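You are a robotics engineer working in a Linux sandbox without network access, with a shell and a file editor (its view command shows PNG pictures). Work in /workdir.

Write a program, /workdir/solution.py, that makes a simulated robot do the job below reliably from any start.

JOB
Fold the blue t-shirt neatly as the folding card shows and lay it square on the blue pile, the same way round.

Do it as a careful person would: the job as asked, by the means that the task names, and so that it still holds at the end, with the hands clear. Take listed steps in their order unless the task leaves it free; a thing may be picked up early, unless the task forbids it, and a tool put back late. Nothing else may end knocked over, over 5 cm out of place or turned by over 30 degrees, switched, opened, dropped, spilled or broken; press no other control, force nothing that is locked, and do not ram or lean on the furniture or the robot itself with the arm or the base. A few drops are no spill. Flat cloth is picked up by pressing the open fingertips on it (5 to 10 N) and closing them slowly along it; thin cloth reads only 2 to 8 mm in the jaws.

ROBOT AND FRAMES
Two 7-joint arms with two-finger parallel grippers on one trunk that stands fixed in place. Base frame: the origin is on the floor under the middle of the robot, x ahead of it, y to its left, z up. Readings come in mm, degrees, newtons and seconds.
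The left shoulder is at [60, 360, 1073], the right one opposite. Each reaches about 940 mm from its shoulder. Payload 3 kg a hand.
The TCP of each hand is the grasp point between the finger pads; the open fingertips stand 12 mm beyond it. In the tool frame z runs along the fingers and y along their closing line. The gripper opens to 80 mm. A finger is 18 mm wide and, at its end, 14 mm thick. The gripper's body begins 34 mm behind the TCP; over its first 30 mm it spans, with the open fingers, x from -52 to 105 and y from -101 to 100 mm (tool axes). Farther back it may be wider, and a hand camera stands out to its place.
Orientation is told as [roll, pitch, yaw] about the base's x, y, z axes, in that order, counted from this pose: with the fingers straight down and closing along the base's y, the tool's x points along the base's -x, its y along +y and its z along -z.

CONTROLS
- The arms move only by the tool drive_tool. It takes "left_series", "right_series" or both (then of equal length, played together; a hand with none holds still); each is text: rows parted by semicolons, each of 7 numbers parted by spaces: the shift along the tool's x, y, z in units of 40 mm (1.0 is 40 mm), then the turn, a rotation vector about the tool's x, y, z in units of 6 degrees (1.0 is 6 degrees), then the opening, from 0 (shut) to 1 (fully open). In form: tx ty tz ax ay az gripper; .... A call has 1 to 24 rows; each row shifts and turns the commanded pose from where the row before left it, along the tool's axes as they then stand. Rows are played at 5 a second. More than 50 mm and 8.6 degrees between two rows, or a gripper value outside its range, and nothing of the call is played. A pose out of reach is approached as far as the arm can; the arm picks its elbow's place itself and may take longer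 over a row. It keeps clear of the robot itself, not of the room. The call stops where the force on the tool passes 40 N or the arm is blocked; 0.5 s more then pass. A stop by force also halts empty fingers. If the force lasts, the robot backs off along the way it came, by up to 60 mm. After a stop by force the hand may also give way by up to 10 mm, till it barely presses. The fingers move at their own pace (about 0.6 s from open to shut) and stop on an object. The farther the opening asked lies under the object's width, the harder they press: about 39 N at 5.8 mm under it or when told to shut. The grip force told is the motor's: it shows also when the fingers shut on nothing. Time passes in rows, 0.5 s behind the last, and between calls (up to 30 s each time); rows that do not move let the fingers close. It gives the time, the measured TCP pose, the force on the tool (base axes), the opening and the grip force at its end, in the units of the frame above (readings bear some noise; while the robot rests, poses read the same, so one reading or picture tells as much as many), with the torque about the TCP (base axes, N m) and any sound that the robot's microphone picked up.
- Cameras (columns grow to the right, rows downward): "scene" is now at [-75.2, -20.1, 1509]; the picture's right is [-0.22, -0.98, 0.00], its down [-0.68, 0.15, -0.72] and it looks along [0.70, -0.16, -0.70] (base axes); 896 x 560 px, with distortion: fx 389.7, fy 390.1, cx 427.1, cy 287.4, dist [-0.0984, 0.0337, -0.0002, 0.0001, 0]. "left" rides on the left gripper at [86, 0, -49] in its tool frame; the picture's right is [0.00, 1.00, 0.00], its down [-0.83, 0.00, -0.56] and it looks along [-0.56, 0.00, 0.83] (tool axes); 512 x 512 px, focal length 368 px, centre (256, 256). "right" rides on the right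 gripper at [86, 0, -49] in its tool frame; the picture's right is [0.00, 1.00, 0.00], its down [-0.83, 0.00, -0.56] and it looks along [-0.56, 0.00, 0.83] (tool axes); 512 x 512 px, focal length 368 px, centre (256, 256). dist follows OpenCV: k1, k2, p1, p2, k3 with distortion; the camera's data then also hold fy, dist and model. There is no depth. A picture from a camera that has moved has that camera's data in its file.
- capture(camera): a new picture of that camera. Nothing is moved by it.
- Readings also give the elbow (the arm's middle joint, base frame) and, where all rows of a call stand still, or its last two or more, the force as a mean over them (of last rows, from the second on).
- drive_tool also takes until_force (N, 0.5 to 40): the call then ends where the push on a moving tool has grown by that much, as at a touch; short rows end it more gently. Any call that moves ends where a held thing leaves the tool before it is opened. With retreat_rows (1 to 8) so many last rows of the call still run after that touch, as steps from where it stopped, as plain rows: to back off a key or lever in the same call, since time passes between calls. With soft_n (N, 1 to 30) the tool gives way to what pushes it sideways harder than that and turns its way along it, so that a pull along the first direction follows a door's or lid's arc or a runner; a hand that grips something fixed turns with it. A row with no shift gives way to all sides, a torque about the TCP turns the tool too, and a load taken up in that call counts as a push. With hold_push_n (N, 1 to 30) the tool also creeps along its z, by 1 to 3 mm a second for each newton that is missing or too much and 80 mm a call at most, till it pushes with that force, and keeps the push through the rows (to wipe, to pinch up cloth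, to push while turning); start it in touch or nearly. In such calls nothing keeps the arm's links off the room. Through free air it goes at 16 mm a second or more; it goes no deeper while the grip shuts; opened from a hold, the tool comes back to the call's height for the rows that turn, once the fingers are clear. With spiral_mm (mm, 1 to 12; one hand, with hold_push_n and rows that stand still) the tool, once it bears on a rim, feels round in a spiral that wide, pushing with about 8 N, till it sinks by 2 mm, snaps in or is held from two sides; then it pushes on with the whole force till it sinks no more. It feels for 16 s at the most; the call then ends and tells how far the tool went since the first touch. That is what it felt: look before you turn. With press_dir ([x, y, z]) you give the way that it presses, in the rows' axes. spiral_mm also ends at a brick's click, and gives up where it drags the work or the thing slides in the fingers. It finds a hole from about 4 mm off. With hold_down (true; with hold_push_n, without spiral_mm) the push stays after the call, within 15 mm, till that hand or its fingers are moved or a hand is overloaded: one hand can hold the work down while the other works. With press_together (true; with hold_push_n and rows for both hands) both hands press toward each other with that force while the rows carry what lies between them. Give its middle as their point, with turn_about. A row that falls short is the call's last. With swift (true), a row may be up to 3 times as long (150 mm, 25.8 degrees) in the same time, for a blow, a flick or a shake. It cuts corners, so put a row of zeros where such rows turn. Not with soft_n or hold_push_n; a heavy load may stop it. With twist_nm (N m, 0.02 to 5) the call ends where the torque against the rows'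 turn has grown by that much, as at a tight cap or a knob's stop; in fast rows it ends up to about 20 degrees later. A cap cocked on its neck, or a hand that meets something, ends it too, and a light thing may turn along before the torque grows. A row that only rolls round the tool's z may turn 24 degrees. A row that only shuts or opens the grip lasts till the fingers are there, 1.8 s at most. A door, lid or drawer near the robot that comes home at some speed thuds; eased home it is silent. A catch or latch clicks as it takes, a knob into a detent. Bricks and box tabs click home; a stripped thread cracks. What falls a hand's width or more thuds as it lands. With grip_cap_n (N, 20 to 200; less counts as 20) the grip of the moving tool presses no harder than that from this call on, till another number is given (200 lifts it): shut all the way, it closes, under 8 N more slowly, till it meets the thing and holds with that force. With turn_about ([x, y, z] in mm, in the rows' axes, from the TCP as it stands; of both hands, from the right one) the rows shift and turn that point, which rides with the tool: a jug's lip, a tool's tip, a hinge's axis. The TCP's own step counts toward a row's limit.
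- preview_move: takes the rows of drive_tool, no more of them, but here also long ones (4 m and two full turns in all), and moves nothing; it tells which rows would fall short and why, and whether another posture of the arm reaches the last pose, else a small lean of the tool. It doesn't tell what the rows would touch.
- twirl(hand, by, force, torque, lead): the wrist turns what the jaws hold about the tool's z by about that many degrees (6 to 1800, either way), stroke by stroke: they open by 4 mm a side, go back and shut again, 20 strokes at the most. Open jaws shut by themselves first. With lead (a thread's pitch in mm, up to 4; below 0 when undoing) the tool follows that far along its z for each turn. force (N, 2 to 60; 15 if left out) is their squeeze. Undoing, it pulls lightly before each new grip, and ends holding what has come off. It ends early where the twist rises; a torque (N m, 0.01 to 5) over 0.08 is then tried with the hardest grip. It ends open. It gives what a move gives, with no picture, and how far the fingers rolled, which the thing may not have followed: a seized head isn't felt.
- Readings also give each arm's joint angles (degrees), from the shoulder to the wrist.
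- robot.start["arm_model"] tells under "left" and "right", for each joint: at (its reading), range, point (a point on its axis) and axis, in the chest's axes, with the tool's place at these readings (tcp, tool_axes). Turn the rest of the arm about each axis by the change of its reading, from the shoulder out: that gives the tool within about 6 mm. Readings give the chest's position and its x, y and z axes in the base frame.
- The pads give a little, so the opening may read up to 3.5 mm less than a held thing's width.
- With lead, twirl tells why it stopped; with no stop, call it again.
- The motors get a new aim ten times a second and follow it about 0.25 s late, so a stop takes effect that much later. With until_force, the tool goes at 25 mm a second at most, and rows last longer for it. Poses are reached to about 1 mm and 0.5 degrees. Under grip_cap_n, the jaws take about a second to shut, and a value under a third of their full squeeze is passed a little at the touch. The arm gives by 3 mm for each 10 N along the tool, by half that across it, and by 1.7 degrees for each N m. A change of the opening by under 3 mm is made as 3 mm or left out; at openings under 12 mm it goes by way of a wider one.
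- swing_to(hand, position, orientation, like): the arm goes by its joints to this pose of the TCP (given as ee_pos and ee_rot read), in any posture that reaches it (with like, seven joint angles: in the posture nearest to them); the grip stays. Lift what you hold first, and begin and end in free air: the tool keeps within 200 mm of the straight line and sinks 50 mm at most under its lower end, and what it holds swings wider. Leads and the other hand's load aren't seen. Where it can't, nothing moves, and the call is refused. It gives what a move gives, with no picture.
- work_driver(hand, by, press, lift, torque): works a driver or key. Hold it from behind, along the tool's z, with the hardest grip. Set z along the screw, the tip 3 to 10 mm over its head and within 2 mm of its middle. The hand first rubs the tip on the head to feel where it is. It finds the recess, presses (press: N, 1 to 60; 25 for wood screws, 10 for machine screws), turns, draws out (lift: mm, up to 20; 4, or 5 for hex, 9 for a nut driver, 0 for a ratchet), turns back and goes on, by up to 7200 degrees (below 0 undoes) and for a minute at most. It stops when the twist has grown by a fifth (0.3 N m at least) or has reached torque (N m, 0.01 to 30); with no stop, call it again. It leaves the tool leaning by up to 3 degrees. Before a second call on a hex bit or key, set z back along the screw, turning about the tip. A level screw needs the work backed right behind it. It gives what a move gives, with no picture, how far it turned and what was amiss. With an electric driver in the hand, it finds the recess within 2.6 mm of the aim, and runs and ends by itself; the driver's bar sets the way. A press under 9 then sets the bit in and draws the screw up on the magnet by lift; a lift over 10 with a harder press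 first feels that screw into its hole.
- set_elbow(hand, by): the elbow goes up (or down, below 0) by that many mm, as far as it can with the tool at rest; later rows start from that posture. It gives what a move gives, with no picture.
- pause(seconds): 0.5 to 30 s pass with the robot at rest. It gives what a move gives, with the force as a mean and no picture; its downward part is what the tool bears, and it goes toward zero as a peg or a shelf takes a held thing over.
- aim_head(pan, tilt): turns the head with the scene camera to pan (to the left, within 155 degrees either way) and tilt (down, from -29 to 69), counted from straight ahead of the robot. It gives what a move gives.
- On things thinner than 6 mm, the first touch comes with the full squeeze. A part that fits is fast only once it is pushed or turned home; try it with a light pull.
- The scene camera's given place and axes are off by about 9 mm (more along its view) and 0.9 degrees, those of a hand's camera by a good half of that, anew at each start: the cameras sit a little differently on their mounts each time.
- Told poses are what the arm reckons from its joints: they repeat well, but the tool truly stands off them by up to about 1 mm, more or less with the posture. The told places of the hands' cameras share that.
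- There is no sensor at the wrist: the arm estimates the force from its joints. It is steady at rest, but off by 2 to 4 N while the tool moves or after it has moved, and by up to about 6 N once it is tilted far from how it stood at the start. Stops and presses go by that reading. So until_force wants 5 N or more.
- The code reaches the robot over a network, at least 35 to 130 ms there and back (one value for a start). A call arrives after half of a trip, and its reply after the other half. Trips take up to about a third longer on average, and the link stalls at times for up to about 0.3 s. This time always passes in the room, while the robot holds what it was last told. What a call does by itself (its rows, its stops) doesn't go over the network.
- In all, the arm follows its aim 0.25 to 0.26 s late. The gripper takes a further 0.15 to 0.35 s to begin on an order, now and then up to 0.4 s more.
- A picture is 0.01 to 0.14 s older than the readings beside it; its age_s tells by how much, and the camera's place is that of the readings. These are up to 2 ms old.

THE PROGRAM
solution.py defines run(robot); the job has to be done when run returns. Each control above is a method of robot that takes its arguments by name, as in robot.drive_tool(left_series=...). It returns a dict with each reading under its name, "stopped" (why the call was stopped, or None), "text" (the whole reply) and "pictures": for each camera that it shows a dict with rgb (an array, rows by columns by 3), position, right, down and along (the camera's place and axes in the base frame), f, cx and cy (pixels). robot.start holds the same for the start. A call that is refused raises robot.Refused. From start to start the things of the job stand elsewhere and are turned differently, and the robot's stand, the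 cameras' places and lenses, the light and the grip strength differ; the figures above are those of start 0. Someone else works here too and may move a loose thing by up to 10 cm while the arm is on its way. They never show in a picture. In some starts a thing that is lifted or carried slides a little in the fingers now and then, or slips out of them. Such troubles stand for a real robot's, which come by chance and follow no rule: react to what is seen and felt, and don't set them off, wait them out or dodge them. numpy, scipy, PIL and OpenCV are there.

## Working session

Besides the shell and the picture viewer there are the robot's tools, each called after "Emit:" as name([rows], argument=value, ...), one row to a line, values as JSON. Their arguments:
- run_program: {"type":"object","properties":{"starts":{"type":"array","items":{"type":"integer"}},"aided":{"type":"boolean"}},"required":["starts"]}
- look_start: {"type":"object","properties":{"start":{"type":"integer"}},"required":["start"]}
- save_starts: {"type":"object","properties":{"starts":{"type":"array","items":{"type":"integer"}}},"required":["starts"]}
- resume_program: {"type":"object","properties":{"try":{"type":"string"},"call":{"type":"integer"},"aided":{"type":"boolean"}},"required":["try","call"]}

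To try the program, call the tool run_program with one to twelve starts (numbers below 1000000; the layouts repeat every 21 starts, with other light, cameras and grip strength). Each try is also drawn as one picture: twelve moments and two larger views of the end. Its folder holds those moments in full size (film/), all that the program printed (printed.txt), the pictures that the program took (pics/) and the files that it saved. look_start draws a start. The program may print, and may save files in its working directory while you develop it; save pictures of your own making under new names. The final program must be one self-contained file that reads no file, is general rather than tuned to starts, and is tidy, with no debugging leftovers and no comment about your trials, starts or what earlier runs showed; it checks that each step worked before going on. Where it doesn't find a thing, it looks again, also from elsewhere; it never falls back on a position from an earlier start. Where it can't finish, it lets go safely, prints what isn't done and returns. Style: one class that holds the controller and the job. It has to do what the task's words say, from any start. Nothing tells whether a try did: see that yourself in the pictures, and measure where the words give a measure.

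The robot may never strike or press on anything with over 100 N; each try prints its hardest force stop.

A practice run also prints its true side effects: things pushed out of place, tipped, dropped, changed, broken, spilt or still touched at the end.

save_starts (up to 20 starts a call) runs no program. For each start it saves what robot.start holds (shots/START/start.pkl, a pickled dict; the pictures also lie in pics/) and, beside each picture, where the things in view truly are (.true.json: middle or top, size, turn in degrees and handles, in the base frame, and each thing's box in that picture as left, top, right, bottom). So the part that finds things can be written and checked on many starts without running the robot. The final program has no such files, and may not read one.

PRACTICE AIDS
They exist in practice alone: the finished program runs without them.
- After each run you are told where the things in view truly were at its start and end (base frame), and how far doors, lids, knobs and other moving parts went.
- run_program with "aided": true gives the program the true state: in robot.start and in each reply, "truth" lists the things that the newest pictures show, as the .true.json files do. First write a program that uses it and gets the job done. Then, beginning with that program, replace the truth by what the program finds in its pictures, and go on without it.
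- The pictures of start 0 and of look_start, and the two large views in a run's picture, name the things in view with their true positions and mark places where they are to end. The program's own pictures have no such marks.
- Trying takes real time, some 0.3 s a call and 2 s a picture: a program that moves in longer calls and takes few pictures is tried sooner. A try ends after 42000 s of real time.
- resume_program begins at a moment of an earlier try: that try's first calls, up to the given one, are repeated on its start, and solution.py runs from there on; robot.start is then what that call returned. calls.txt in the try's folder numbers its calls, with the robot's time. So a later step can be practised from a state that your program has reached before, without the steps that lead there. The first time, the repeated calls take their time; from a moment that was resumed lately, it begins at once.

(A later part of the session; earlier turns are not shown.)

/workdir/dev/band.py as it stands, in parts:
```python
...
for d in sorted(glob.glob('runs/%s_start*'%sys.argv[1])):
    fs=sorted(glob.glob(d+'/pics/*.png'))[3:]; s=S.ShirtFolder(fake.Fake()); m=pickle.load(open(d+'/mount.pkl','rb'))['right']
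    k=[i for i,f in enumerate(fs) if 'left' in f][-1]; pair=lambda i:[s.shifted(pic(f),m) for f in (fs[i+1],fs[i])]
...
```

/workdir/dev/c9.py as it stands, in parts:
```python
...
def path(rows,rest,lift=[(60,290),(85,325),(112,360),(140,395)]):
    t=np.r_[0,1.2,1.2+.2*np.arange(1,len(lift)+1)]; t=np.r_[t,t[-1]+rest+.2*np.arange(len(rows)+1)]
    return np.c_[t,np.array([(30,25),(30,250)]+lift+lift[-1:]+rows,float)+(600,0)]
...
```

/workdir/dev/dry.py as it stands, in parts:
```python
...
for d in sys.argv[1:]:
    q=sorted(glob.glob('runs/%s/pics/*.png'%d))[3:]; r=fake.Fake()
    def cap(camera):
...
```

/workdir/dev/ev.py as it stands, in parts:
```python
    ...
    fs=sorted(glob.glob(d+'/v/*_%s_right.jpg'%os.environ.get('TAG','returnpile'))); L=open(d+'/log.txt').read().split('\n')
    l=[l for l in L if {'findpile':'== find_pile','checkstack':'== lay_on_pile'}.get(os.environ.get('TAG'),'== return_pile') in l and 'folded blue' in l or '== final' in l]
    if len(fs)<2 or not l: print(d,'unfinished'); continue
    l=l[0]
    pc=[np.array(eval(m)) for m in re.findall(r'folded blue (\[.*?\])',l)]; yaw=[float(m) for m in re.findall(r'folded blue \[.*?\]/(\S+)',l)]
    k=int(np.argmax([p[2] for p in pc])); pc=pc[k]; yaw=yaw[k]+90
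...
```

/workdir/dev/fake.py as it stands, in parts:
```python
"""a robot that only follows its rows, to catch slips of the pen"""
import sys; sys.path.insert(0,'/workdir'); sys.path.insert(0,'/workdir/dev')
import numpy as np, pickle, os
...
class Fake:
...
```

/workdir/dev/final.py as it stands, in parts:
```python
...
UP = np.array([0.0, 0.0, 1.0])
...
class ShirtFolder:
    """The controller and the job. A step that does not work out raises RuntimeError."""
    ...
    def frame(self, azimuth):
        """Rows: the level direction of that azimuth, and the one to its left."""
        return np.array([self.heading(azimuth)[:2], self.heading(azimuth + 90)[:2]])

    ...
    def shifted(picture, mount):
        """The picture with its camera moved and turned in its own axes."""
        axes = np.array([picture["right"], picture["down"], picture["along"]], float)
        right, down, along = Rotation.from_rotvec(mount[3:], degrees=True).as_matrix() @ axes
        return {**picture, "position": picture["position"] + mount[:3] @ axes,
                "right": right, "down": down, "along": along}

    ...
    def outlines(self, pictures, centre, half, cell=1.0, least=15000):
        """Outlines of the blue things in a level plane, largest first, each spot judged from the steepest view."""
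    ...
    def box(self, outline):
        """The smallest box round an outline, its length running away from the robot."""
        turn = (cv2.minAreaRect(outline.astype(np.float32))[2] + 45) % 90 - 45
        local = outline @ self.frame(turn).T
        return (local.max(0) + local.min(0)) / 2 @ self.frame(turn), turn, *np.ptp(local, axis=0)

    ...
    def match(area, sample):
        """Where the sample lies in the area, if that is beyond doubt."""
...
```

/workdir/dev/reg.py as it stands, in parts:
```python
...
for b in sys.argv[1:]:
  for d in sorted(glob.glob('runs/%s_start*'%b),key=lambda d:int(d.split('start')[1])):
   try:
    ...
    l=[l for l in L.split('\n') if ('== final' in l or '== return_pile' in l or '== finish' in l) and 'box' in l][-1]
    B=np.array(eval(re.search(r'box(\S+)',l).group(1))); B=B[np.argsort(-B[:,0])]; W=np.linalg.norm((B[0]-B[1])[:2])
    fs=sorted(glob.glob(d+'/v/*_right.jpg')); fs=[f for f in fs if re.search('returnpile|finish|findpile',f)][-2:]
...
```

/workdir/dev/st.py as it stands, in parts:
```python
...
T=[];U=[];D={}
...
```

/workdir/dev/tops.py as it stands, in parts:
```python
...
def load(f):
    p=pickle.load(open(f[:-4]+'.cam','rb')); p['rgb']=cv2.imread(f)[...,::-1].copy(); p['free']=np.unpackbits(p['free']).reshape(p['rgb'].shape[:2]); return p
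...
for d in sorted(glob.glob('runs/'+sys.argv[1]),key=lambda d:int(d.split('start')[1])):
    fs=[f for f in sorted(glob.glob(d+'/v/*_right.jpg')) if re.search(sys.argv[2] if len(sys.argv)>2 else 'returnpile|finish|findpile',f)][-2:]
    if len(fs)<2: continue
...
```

View /workdir/pics/f.jpg

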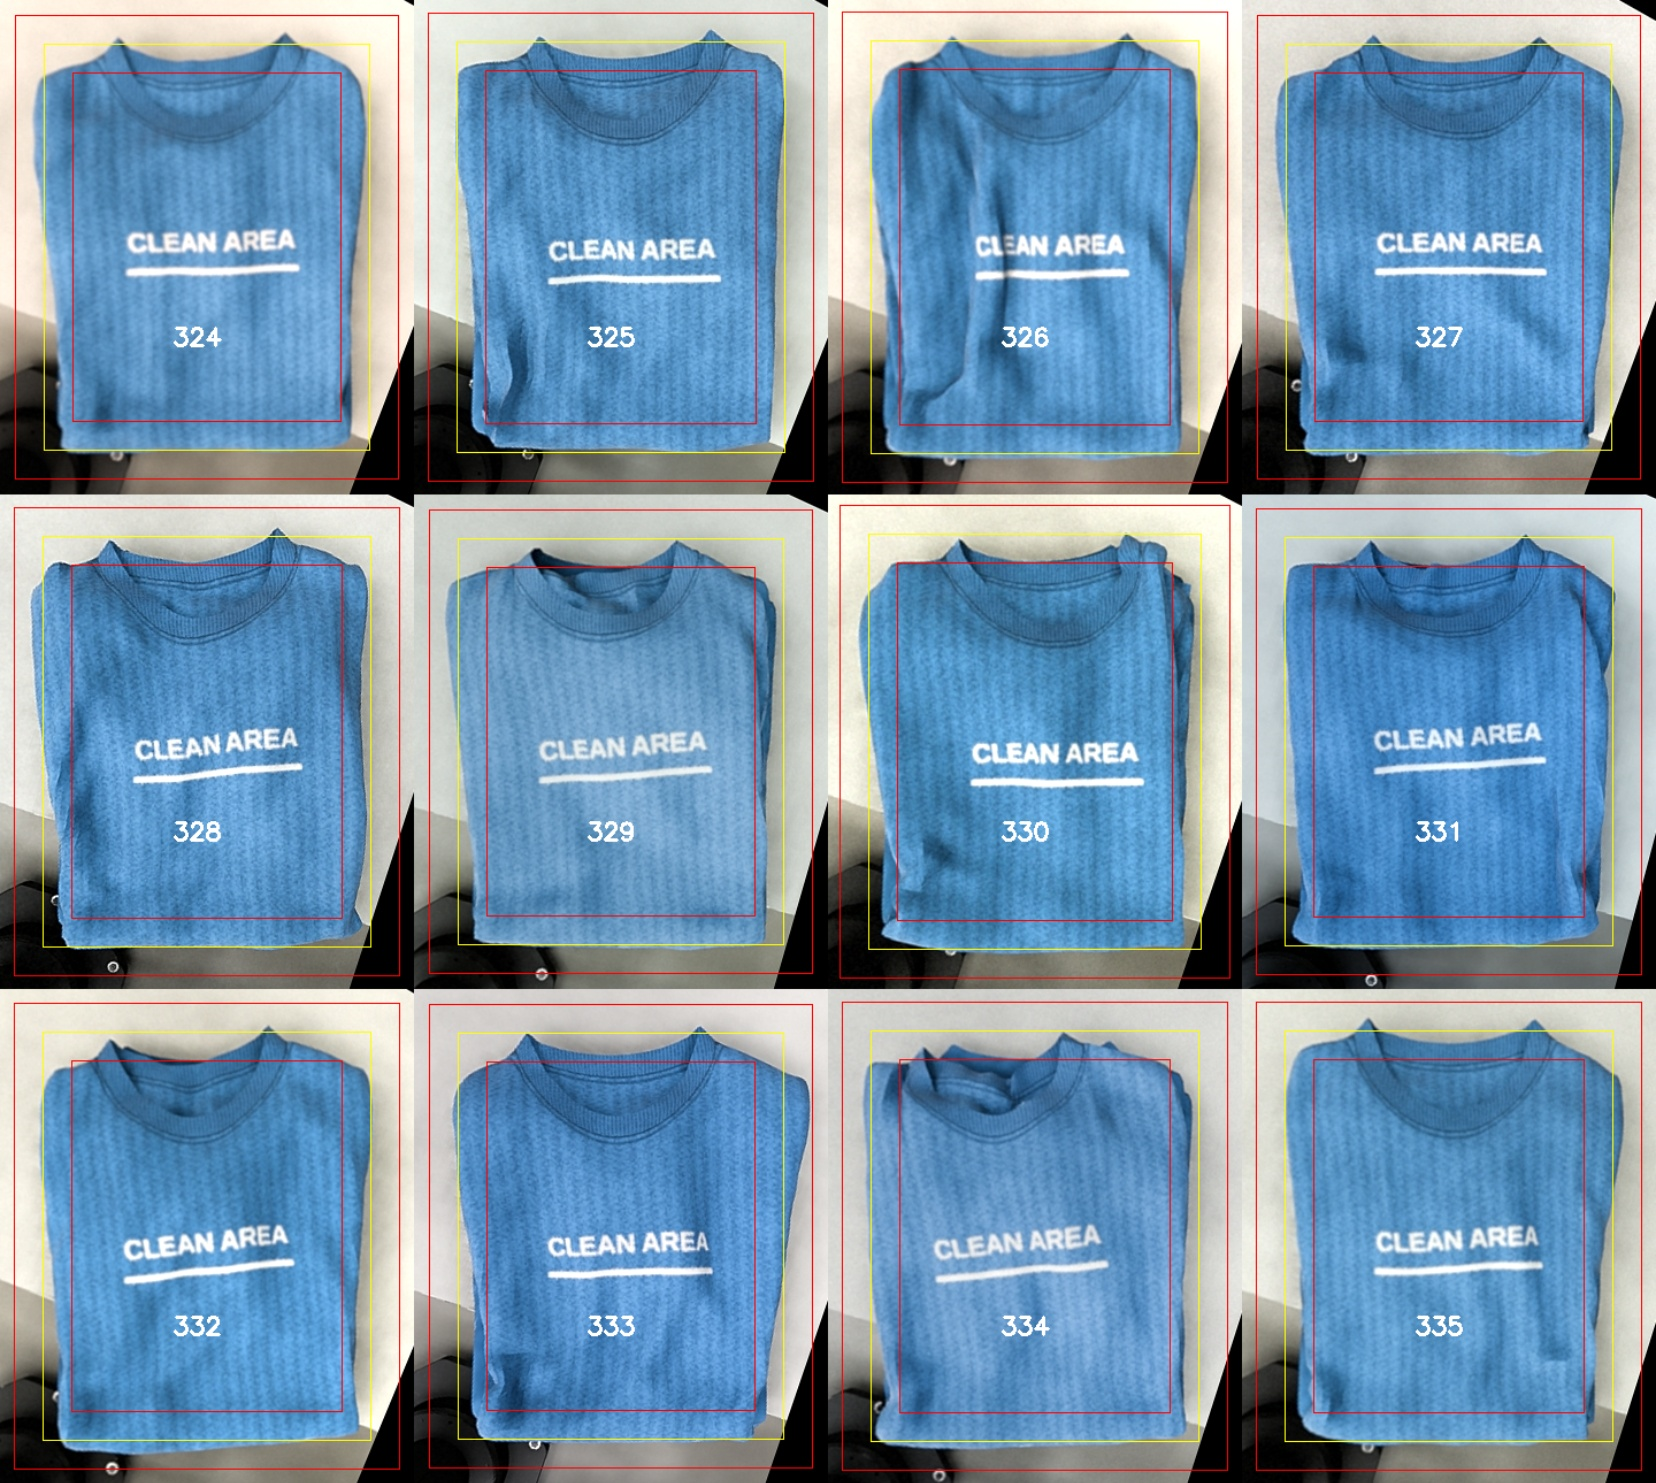

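```bash
cd /workdir && python dev/st.py 046; ls -l --time-style=full-iso runs/046_start3*/film.png | awk '{print $7,$9}'
```

```text
324 strip 249 252 251 |253| 250 249  packet 278 281 268 253  final 285 279 256 253  jut L  8 R 16  off line L  3 R  5  boxed 17  strip near [ 0 -2 -4 -4  0  9] far [249 250 247 249 250 258]
325 strip 253 252 251 |249| 246 240  packet 271 279 270 255  final 286 278 259 258  jut L 12 R 12  off line L  5 R  4  boxed 13  strip near [ 6  3  3  5 15 30] far [259 255 254 254 261 270]
326 strip 253 252 251 |250| 250 255  packet 275 273 257 254  final 283 276 261 257  jut L  9 R 10  off line L  3 R  2  boxed 11  strip near [ 9  6  4  5 13 23] far [262 258 255 255 263 278]
327 strip 250 251 252 |254| 248 253  packet 292 297 270 255  final 302 296 270 255  jut L 13 R 12  off line L  4 R  1  boxed 13  strip near [11  9  6  5 11 19] far [261 260 258 259 259 272]
328 strip 249 255 257 |260| 267 266  packet 306 301 271 259  final 292 285 270 262  jut L  5 R 10  off line L  4 R  3  boxed 10  strip near [ 9  6  6 10 12 27] far [258 261 263 270 279 293]
329 strip 248 249 247 |247| 248 248  packet 301 295 274 252  final 283 280 263 257  jut L  6 R  9  off line L  2 R  3  boxed 10  strip near [15 14 13 15 17 27] far [263 263 260 262 265 275]
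330 strip 252 252 243 |246| 241 251  packet 270 271 259 260  final 281 275 259 256  jut L 10 R  9  off line L  4 R  2  boxed 11  strip near [-1 -4 -4 -3  3 14] far [251 248 239 243 244 265]
331 strip 251 253 258 |263| 270 268  packet 286 295 281 269  final 287 274 265 258  jut L 10 R 10  off line L  6 R  3  boxed 11  strip near [14 12 10  8  8 15] far [265 265 268 271 278 283]
332 strip 258 257 257 |260| 261 262  packet 305 302 275 262  final 286 281 265 260  jut L  7 R 10  off line L  1 R  5  boxed 17  strip near [-2 -3 -2 -2  2 11] far [256 254 255 258 263 273]
333 strip 250 250 250 |250| 247 247  packet 310 292 267 249  final 309 296 265 255  jut L 18 R 16  off line L  5 R  4  boxed 26  strip near [14 11 10 12 16 30] far [264 261 260 262 263 277]
334 strip 263 266 263 |263| 265 268  packet 296 297 280 267  final 273 273 264 260  jut L  2 R  6  off line L  3 R  2  boxed  7  strip near [15 12 12 11 14 22] far [278 278 275 274 279 290]
335 strip 255 256 251 |250| 250 249  packet 263 268 255 258  final 292 283 259 253  jut L 13 R 12  off line L  5 R  2  boxed 16  strip near [12 10 11 11 14 25] far [267 266 262 261 264 274]
mean [253. 254. 253. 254. 254. 255. 288. 288. 269. 258. 288. 281. 263. 257.
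  10.  11.   4.   3.  14.]
std  [ 4.  4.  5.  6.  9.  9. 15. 12.  8.  6.  9.  8.  4.  3.  4.  3.  1.  1.
  5.]
00:00:00.000000000 runs/046_start324/film.png
00:00:00.000000000 runs/046_start325/film.png
00:00:00.000000000 runs/046_start326/film.png
00:00:00.000000000 runs/046_start327/film.png
00:00:00.000000000 runs/046_start328/film.png
00:00:00.000000000 runs/046_start329/film.png
00:00:00.000000000 runs/046_start330/film.png
00:00:00.000000000 runs/046_start331/film.png
00:00:00.000000000 runs/046_start332/film.png
00:00:00.000000000 runs/046_start333/film.png
00:00:00.000000000 runs/046_start334/film.png
00:00:00.000000000 runs/046_start335/film.png
```

View /workdir/pics/c.jpg

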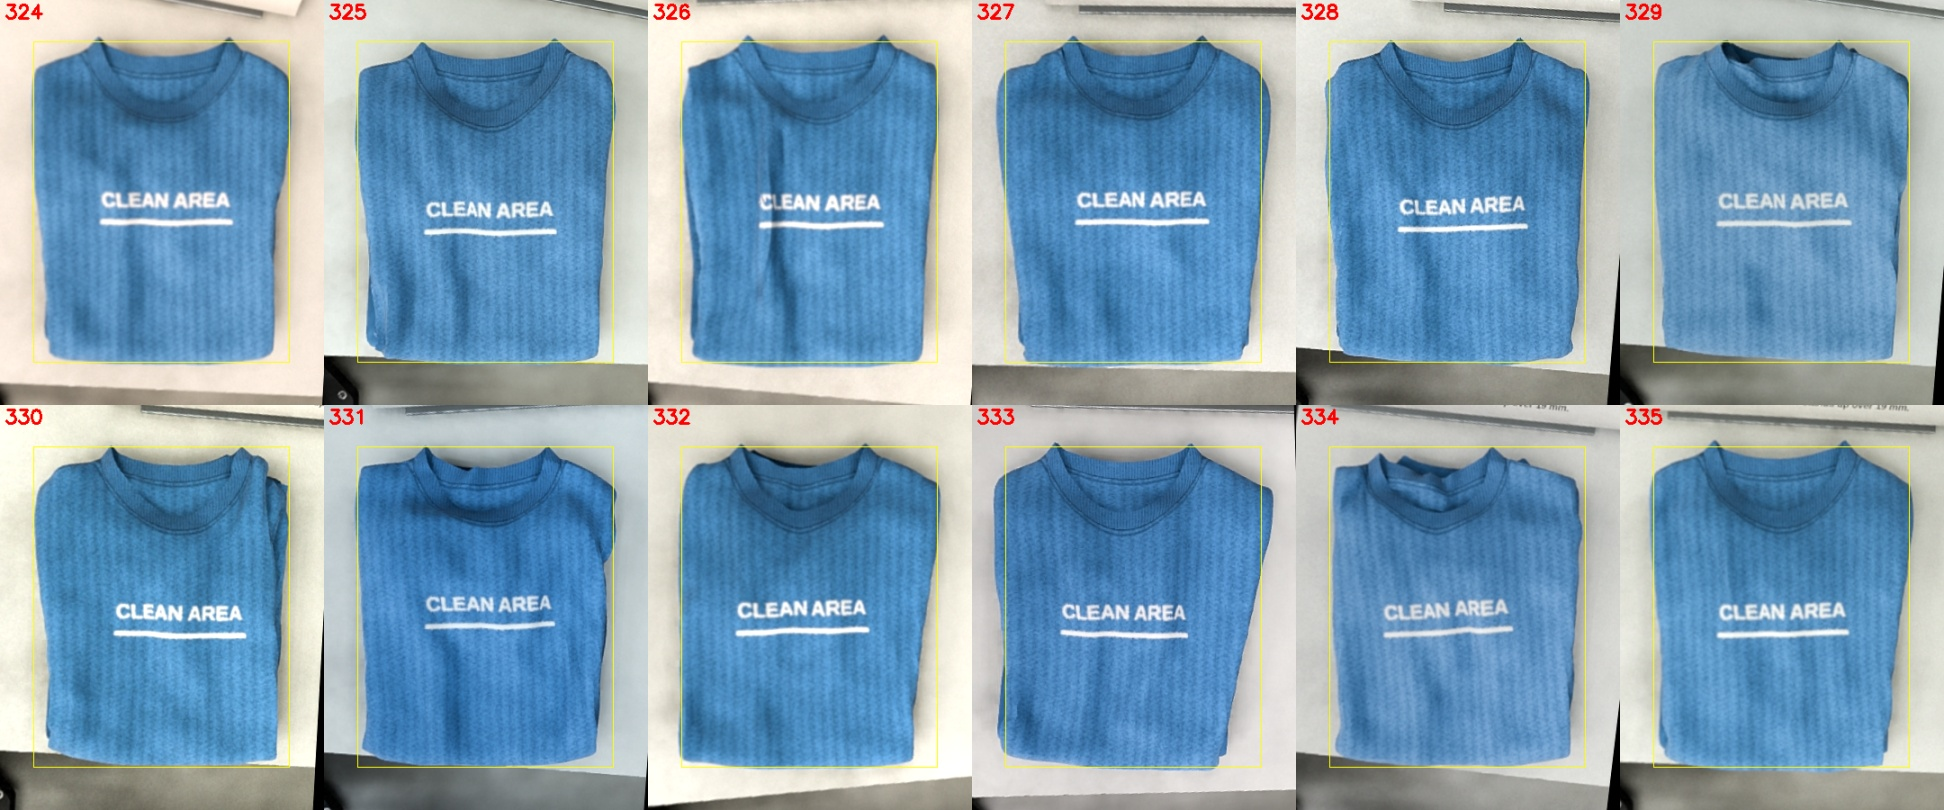

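View /workdir/pics/a.jpg

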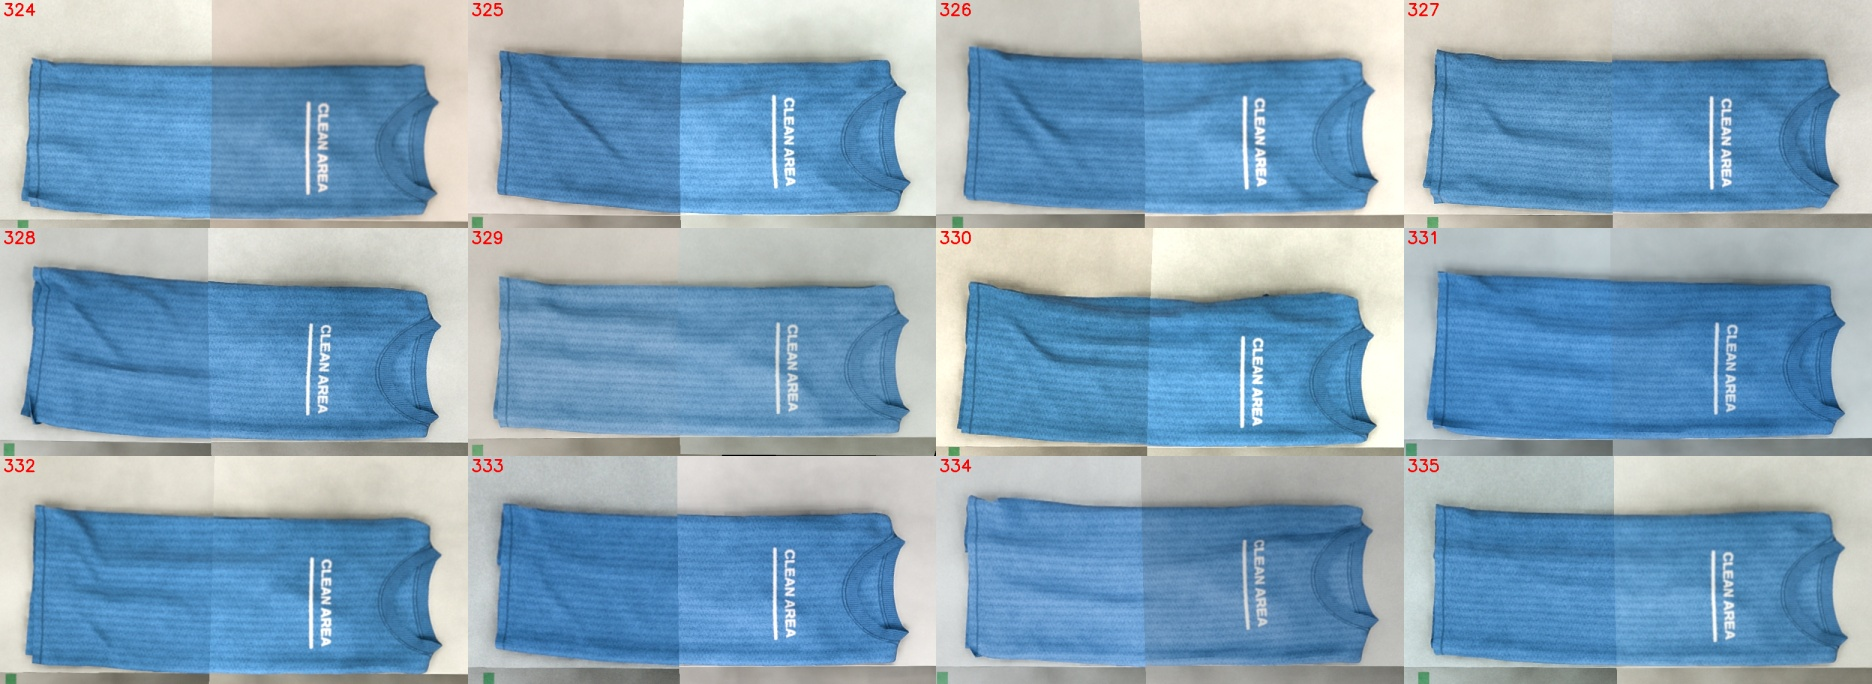

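View /workdir/pics/b.jpg

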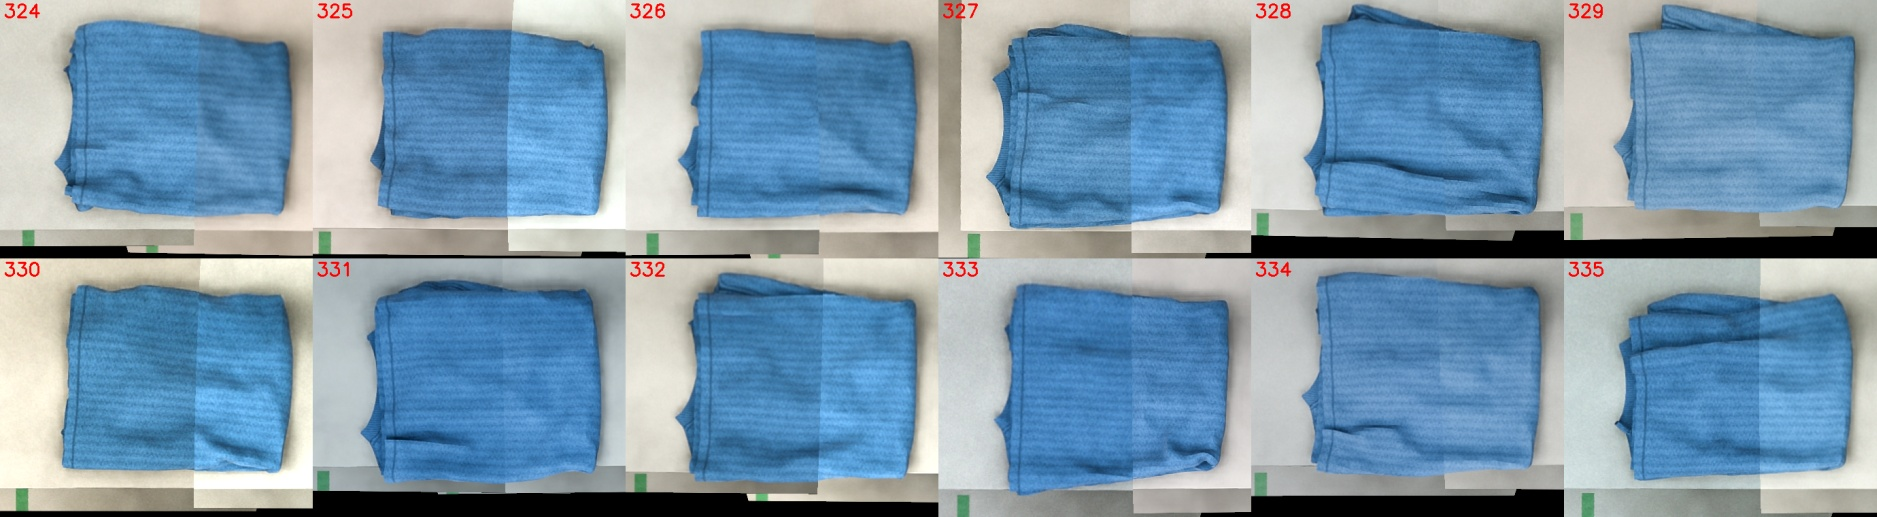

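```bash
cd /workdir; python dev/st.py 042 045 046 > /tmp/st.txt; for d in runs/037_start* runs/041_start*; do echo $d $(grep '== finish' $d/log.txt | grep -o ' neck\S* o\S* top[0-9]*'); done; python - <<'E'
import pickle,re,numpy as np
D=pickle.load(open('/tmp/reg.pkl','rb')); A=[r[:17] for r in D.values()]; N=list(D)
for l in open('/tmp/st.txt'):
    if re.match(r'\d{3} strip',l):
        v=[int(x) for x in re.findall(r'-?\d+',l)]; A.append([10+(np.clip((v[9]-267)/10,-.5,2) if v[0]>=324 else 0)]+v[1:17]); N.append(v[0])
A=np.array(A,float); d=dict(zip('tw s70 s140 s250 s368 s500 s640 p290 p220 p120 p35 f110 f40 fm60 fm145 jL jR'.split(),A.T)); y=np.maximum(d['f110'],d['f40']); d['t']=np.minimum(d['tw'],12.5); j=np.maximum(d['jL'],d['jR'])
for name,Y in (('width',y),('jut',j),('flare',y-d['fm145'])):
  print(name)
  for cols in (['t'],['t','p120'],['t','p220'],['t','p290'],['t','s368'],['t','p220','p35'],['t','p220','p120','p35'],['t','p290','p120','s368']):
    X=np.c_[np.array([d[c] for c in cols]).T,np.ones(len(y))]; k=np.linalg.lstsq(X,Y,rcond=None)[0]; s=(Y-X@k).std(ddof=X.shape[1]); print('  ',cols,np.round(k,2).tolist(),'se',(s*np.sqrt(np.diag(np.linalg.inv(X.T@X))))[:-1].round(2),'res %.1f'%s,len(y))
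E
```

```text
runs/037_start100
runs/037_start101 neck[962,-700,781] o0.30 top810
runs/037_start102 neck[914,-724,781] o0.28 top814
runs/037_start103 neck[937,-671,781] o0.29 top811
runs/037_start104 neck[874,-694,781] o0.30 top819
runs/037_start105 neck[921,-702,781] o0.29 top814
runs/037_start106
runs/037_start107 neck[874,-712,783] o0.30 top811
runs/037_start96 neck[885,-780,781] o0.30 top817
runs/037_start97 neck[928,-682,781] o0.30 top812
runs/037_start98 neck[926,-640,781] o0.29 top813
runs/037_start99 neck[861,-694,781] o0.29 top808
runs/041_start108 neck[950,-666,781] o0.28 top812
runs/041_start109 neck[923,-669,781] o0.29 top812
runs/041_start110 neck[858,-701,781] o0.27 top819
runs/041_start111 neck[944,-660,781] o0.30 top813
runs/041_start112 neck[869,-702,782] o0.27 top814
runs/041_start113 neck[922,-659,781] o0.29 top809
runs/041_start114 neck[912,-729,782] o0.27 top818
runs/041_start115 neck[881,-629,781] o0.29 top814
runs/041_start116 neck[914,-670,785] o0.29 top810
runs/041_start117 neck[884,-778,781] o0.29 top814
runs/041_start118 neck[925,-659,781] o0.28 top812
runs/041_start119 neck[907,-644,781] o0.27 top821
width
   ['t'] [-4.76, 337.23] se [1.05] res 8.2 82
   ['t', 'p120'] [-4.69, 0.5, 198.84] se [0.83 0.07] res 6.5 82
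   ['t', 'p220'] [-3.88, 0.35, 226.88] se [0.86 0.05] res 6.6 82
   ['t', 'p290'] [-3.58, 0.26, 250.74] se [0.91 0.04] res 6.9 82
   ['t', 's368'] [-4.59, 0.46, 217.81] se [0.97 0.11] res 7.5 82
   ['t', 'p220', 'p35'] [-3.96, 0.34, 0.07, 214.52] se [0.87 0.06 0.11] res 6.6 82
   ['t', 'p220', 'p120', 'p35'] [-4.24, 0.15, 0.41, -0.15, 216.06] se [0.85 0.09 0.16 0.14] res 6.4 82
   ['t', 'p290', 'p120', 's368'] [-4.28, 0.09, 0.39, -0.02, 203.35] se [0.88 0.06 0.14 0.14] res 6.5 82
jut
   ['t'] [-1.03, 20.79] se [0.4] res 3.1 82
   ['t', 'p120'] [-1.03, -0.01, 24.83] se [0.4  0.03] res 3.1 82
   ['t', 'p220'] [-0.99, 0.02, 15.88] se [0.4  0.02] res 3.1 82
   ['t', 'p290'] [-1.03, 0.0, 20.75] se [0.41 0.02] res 3.1 82
   ['t', 's368'] [-1.07, -0.13, 53.53] se [0.38 0.04] res 3.0 82
   ['t', 'p220', 'p35'] [-0.72, 0.07, -0.21, 53.6] se [0.36 0.02 0.05] res 2.8 82
   ['t', 'p220', 'p120', 'p35'] [-0.78, 0.03, 0.09, -0.26, 53.93] se [0.36 0.04 0.07 0.06] res 2.7 82
   ['t', 'p290', 'p120', 's368'] [-1.09, 0.0, 0.1, -0.22, 50.95] se [0.39 0.03 0.06 0.06] res 2.9 82
flare
   ['t'] [-3.42, 64.51] se [1.05] res 8.2 82
   ['t', 'p120'] [-3.41, 0.13, 28.26] se [1.05 0.09] res 8.1 82
   ['t', 'p220'] [-3.04, 0.15, 16.4] se [1.03 0.06] res 8.0 82
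   ['t', 'p290'] [-2.99, 0.09, 32.71] se [1.06 0.05] res 8.1 82
   ['t', 's368'] [-3.47, -0.13, 98.2] se [1.05 0.12] res 8.2 82
   ['t', 'p220', 'p35'] [-2.53, 0.25, -0.41, 89.4] se [0.99 0.07 0.12] res 7.5 82
   ['t', 'p220', 'p120', 'p35'] [-2.71, 0.13, 0.27, -0.55, 90.4] se [0.99 0.11 0.19 0.16] res 7.5 82
   ['t', 'p290', 'p120', 's368'] [-3.3, 0.06, 0.31, -0.49, 87.53] se [1.05 0.08 0.17 0.17] res 7.8 82
```

```bash
cd /workdir && python - <<'E'
import cv2,glob,numpy as np
T=[]
for n in (110,114,119,109,113,116):
    f=sorted(glob.glob('runs/041_start%d/v/*final*.jpg'%n))[-1]; im=cv2.imread(f); cv2.putText(im,str(n),(5,25),0,.9,(0,0,255),2); T.append(im)
cv2.imwrite('pics/e.jpg',np.vstack([np.hstack(T[:3]),np.hstack(T[3:])]))
E
tail -42 runs/046_start333/calls.txt | cut -c1-130; cat start0/pics/000_scene.json | head -c 300
```

```text
105 162.7 s drive_tool
106 166.2 s drive_tool
107 169.6 s drive_tool
108 171.1 s drive_tool
109 173.5 s drive_tool
110 176.1 s drive_tool
111 178.0 s drive_tool
112 178.1 s capture
113 179.2 s drive_tool
114 179.3 s capture
115 180.8 s drive_tool
116 184.6 s drive_tool
117 185.4 s drive_tool
118 189.1 s drive_tool
119 189.9 s drive_tool
120 193.5 s drive_tool
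121 194.2 s drive_tool
122 197.8 s drive_tool
123 198.6 s drive_tool
124 200.2 s drive_tool
125 202.1 s drive_tool
126 203.1 s drive_tool
127 207.7 s drive_tool
128 209.2 s drive_tool
129 210.6 s drive_tool
130 210.7 s capture
131 211.9 s drive_tool
132 211.9 s capture
133 213.7 s drive_tool
134 217.7 s drive_tool
135 218.5 s drive_tool
136 222.2 s drive_tool
137 223.0 s drive_tool
138 226.6 s drive_tool
139 227.4 s drive_tool
140 231.7 s drive_tool
141 233.3 s drive_tool
142 235.2 s drive_tool
143 235.3 s capture
144 236.3 s drive_tool
145 236.4 s capture
146 238.6 s drive_tool
{"position": [-75.2, -20.1, 1509.0], "right": [-0.2204, -0.9754, 0.0], "down": [-0.6815, 0.154, -0.7154], "along": [0.6978, -0.1576, -0.6987], "f": 389.7, "cx": 427.1, "cy": 287.4, "fy": 390.1, "dist": [-0.0984, 0.0337, -0.0002, 0.0001, 0], "model": "radial", "age_s": 0.041}
```

View /workdir/pics/e.jpg

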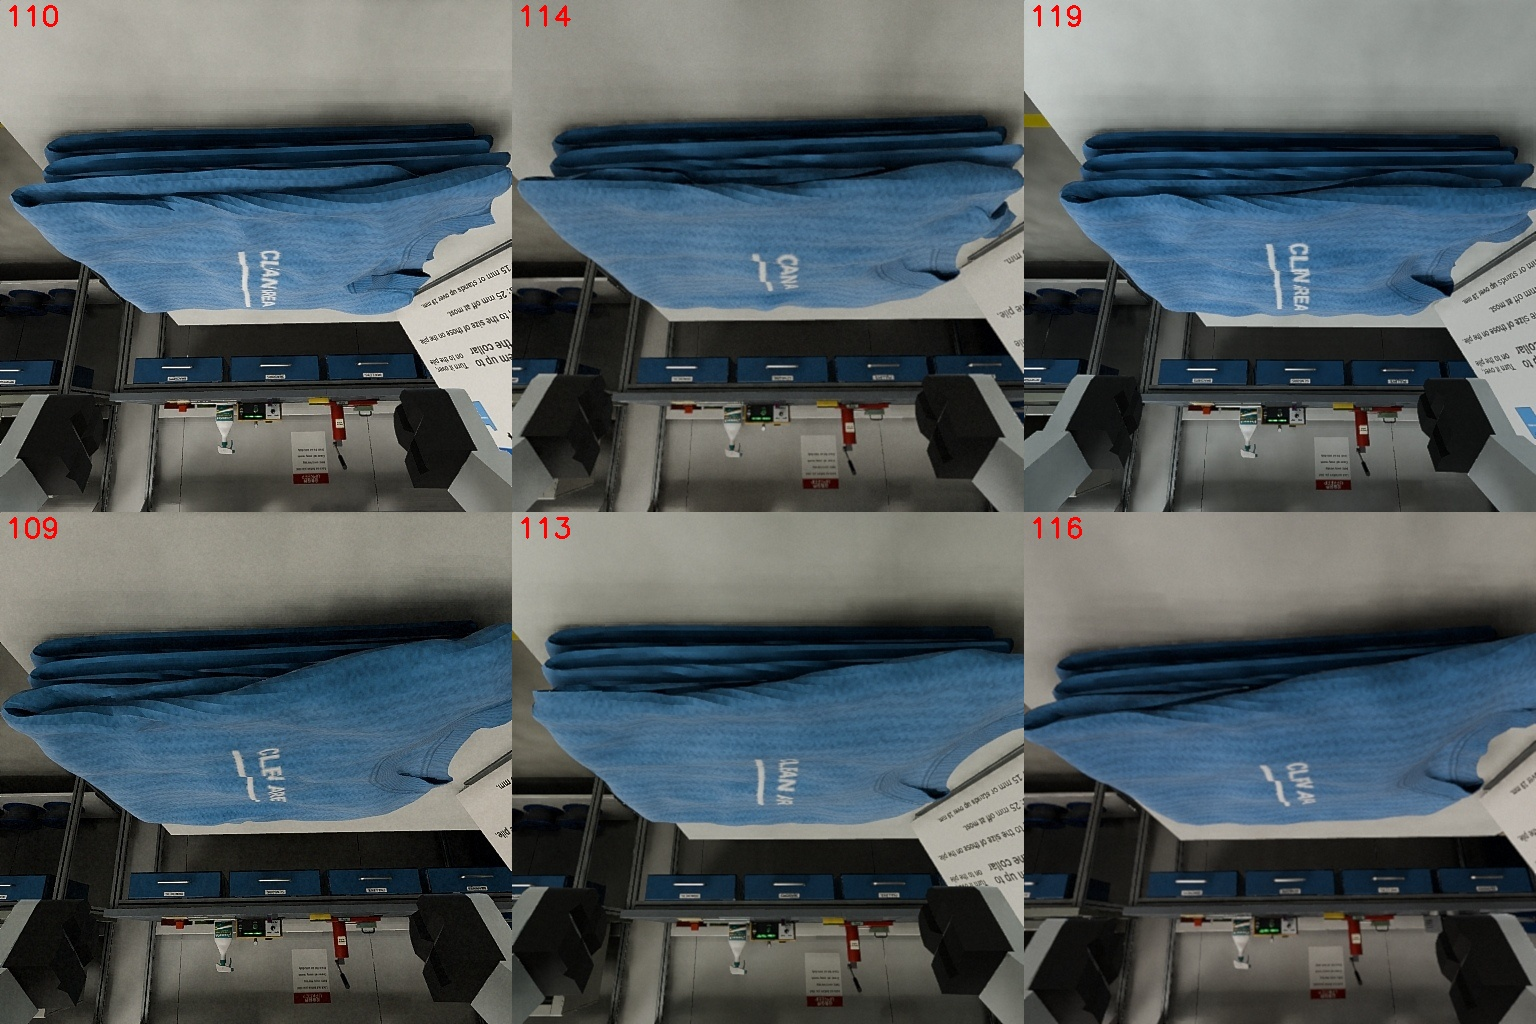

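```bash
cd /workdir && cat > dev/tw2.py <<'E'
"""true widths from the last top view: sight rays meet the droop curve.  tw2.py batch..."""
import sys; sys.path.insert(0,'/workdir/dev')
import numpy as np, os, cv2, glob, pickle, re, json
import fake, final as S
fake.S=S; UP=S.UP
def load(f):
    p=pickle.load(open(f[:-4]+'.cam','rb')); p['rgb']=cv2.imread(f)[...,::-1].copy(); p['free']=np.unpackbits(p['free']).reshape(p['rgb'].shape[:2]); return p
def pic(f):
    j=json.load(open(f[:-4]+'.json')); j={k:(np.array(v) if isinstance(v,list) else v) for k,v in j.items()}
    j['rgb']=cv2.imread(f)[...,::-1].copy(); j['free']=np.ones(j['rgb'].shape[:2],np.uint8); return j
s=S.ShirtFolder(fake.Fake()); s.table=740.; C=[]; W=[]
for b in sys.argv[1:]:
  for d in sorted(glob.glob('runs/%s_start*'%b),key=lambda d:int(d.split('start')[1])):
   try:
    B=None
    if os.path.exists(d+'/log.txt'):
        L=open(d+'/log.txt').read(); fs=[f for f in sorted(glob.glob(d+'/v/*_right.jpg')) if re.search('returnpile|finish|findpile',f)]; p=load(fs[-1]); n=int(os.path.basename(fs[-1])[:3])
        l=[l for l in L.split('\n') if re.match(r'\d+ ==',l) and 'box' in l and 'folded blue' in l and int(l.split()[0])>=n][0]
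        B=np.array(eval(re.search(r'box(\S+)',l).group(1)),float); B=B[np.argsort(-B[:,0])][:2]
        pc=[np.array(eval(m)) for m in re.findall(r'folded blue (\[.*?\])',l)]; yaw=[float(m) for m in re.findall(r'folded blue \[.*?\]/(\S+)',l)]; k=int(np.argmax([q[2] for q in pc])); pc=pc[k]; yaw=yaw[k]+90
    else:
        p=s.shifted(pic(sorted(glob.glob(d+'/pics/*.png'))[-1]),pickle.load(open(d+'/mount.pkl','rb'))['right'])
    c=np.array([*(p['position']+(15,20,0))[:2],785.]); o=s.outlines([p],c,(270,220),least=50000)[0]; mid,turn,l_,w_=s.box(o)
    txt=''
    if B is not None:
        F=s.frame(yaw); q=(o-pc[:2])@F.T
        for v in B:
            u=(p['position']+(v-p['position'])*(785-p['position'][2])/(v-p['position'])[2])[:2]; u=F@(u-pc[:2]); t=F@(v[:2]-pc[:2]); sg=np.sign(t[1])
            seen=(sg*q[abs(q[:,0]-min(u[0],135))<12,1]).max(); most=(sg*q[:,1]).max()
            C.append((abs(t[1]),v[2],abs(u[1]),seen,most)); txt+='  true %3.0f z%3.0f projected %3.0f seen %3.0f most %3.0f'%C[-1]
    W.append(w_); print(d[5:].ljust(13),'at z785: %3.0f x %3.0f'%(l_,w_),txt,flush=True)
   except Exception as x: print(d,'--',repr(x)[:60])
print(np.mean(W).round(),np.std(W).round(1))
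if C:
    C=np.array(C)
    for lo in range(120,170,5):
        m=(C[:,0]>=lo)&(C[:,0]<lo+5)
        if m.any(): print(lo,m.sum(),C[m].mean(0).round(1),C[m,1].std().round(1))
E
python dev/tw2.py 034 037 041; python dev/tw2.py 042 045 046 | awk '{printf "%s:%s ",$1,$NF} END{print ""}'
```

```text
034_start60   at z785: 367 x 298   true 135 z791 projected 137 seen 137 most 138  true 154 z784 projected 154 seen 160 most 160
034_start61   at z785: 381 x 329   true 168 z759 projected 157 seen 169 most 170  true 154 z784 projected 153 seen 158 most 159
034_start62   at z785: 375 x 307   true 154 z771 projected 149 seen 154 most 164  true 131 z811 projected 140 seen 146 most 146
034_start63   at z785: 367 x 306   true 163 z783 projected 162 seen 161 most 162  true 134 z794 projected 137 seen 139 most 143
034_start64   at z785: 375 x 308   true 138 z785 projected 138 seen 137 most 137  true 167 z756 projected 157 seen 170 most 173
runs/034_start65 -- IndexError('list index out of range')
034_start66   at z785: 388 x 311   true 152 z766 projected 145 seen 153 most 156  true 152 z785 projected 152 seen 159 most 159
034_start67   at z785: 376 x 300   true 144 z797 projected 148 seen 153 most 156  true 139 z780 projected 138 seen 142 most 144
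034_start68   at z785: 371 x 301   true 158 z766 projected 151 seen 156 most 156  true 138 z794 projected 141 seen 142 most 143
034_start69   at z785: 374 x 306   true 141 z788 projected 142 seen 155 most 156  true 146 z792 projected 149 seen 150 most 150
034_start70   at z785: 375 x 306   true 144 z783 projected 143 seen 146 most 147  true 155 z783 projected 154 seen 156 most 157
034_start71   at z785: 373 x 305   true 153 z776 projected 149 seen 151 most 152  true 151 z778 projected 148 seen 150 most 153
037_start96   at z785: 377 x 306   true 116 z782 projected 115 seen 143 most 143  true 160 z774 projected 156 seen 159 most 162
037_start97   at z785: 376 x 304   true 157 z769 projected 153 seen 155 most 157  true 140 z795 projected 144 seen 146 most 147
037_start98   at z785: 373 x 306   true 148 z781 projected 147 seen 153 most 154  true 156 z776 projected 152 seen 149 most 149
037_start99   at z785: 369 x 302   true 147 z780 projected 145 seen 146 most 146  true 158 z766 projected 151 seen 152 most 156
037_start100  at z785: 383 x 322   true 153 z782 projected 152 seen 150 most 150  true 147 z778 projected 144 seen 150 most 162
037_start101  at z785: 380 x 304   true 148 z789 projected 149 seen 152 most 153  true 151 z778 projected 149 seen 149 most 150
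037_start102  at z785: 370 x 303   true 148 z781 projected 147 seen 147 most 147  true 143 z780 projected 141 seen 150 most 153
037_start103  at z785: 373 x 305   true 156 z779 projected 154 seen 153 most 153  true 148 z786 projected 148 seen 150 most 150
037_start104  at z785: 380 x 315   true 103 z781 projected 101 seen 133 most 151  true 163 z765 projected 157 seen 163 most 165
037_start105  at z785: 365 x 308   true 145 z782 projected 144 seen 146 most 147  true 144 z779 projected 141 seen 146 most 158
037_start106  at z785: 343 x 275   true 409 z752 projected 379 seen 134 most 136  true 969 z760 projected 915 seen 133 most 136
037_start107  at z785: 370 x 308   true 151 z772 projected 148 seen 153 most 153  true 144 z770 projected 138 seen 147 most 155
041_start108  at z785: 372 x 286   true 126 z783 projected 125 seen 136 most 137  true 147 z786 projected 147 seen 147 most 148
041_start109  at z785: 372 x 307   true 148 z776 projected 146 seen 150 most 150  true 157 z775 projected 153 seen 155 most 156
041_start110  at z785: 365 x 286   true  97 z807 projected 101 seen 136 most 139  true 142 z790 projected 144 seen 145 most 149
041_start111  at z785: 379 x 295   true 141 z795 projected 143 seen 151 most 151  true 134 z797 projected 138 seen 144 most 148
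041_start112  at z785: 362 x 304   true 130 z789 projected 131 seen 145 most 146  true 146 z811 projected 157 seen 158 most 159
041_start113  at z785: 372 x 306   true 141 z790 projected 143 seen 143 most 144  true 153 z770 projected 149 seen 160 most 162
041_start114  at z785: 375 x 279   true 121 z780 projected 120 seen 134 most 135  true 121 z794 projected 124 seen 134 most 145
041_start115  at z785: 384 x 294   true 119 z784 projected 118 seen 132 most 135  true 141 z778 projected 139 seen 151 most 157
041_start116  at z785: 372 x 290   true 127 z789 projected 128 seen 137 most 138  true 155 z770 projected 149 seen 151 most 152
041_start117  at z785: 376 x 297   true 125 z783 projected 124 seen 136 most 142  true 159 z772 projected 154 seen 156 most 156
041_start118  at z785: 372 x 295   true 124 z792 projected 126 seen 135 most 139  true 155 z785 projected 155 seen 155 most 156
041_start119  at z785: 364 x 282   true 144 z802 projected 151 seen 147 most 147  true 127 z796 projected 130 seen 135 most 135
302.0 11.0
120 4 [122.8 787.2 123.5 134.7 140.3] 5.9
125 4 [127.4 789.2 128.5 138.2 139. ] 4.6
130 4 [133.2 798.2 138.  141.4 143.6] 7.7
135 4 [138.8 788.5 140.1 141.6 142.6] 6.3
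140 12 [142.8 786.2 143.1 148.3 151.6] 8.8
145 10 [147.2 786.  147.8 150.3 152. ] 9.6
150 13 [152.8 778.  150.5 154.6 156.3] 6.3
155 8 [157.2 771.6 152.2 153.5 154.5] 4.4
160 3 [162.  774.  158.3 161.2 163. ] 7.3
165 2 [167.7 757.5 157.3 169.2 171.7] 1.5
042_start300:294 042_start301:303 042_start302:290 042_start303:296 042_start304:286 042_start305:307 042_start306:289 042_start307:295 042_start308:292 042_start309:312 042_start310:314 042_start311:287 045_start312:308 045_start313:291 045_start314:289 045_start315:298 045_start316:309 045_start317:292 045_start318:293 045_start319:304 045_start320:309 045_start321:303 045_start322:285 045_start323:303 046_start324:297 046_start325:298 046_start326:294 046_start327:313 046_start328:302 046_start329:289 046_start330:292 046_start331:299 046_start332:299 046_start333:318 046_start334:288 046_start335:301 298.0:8.6 
```

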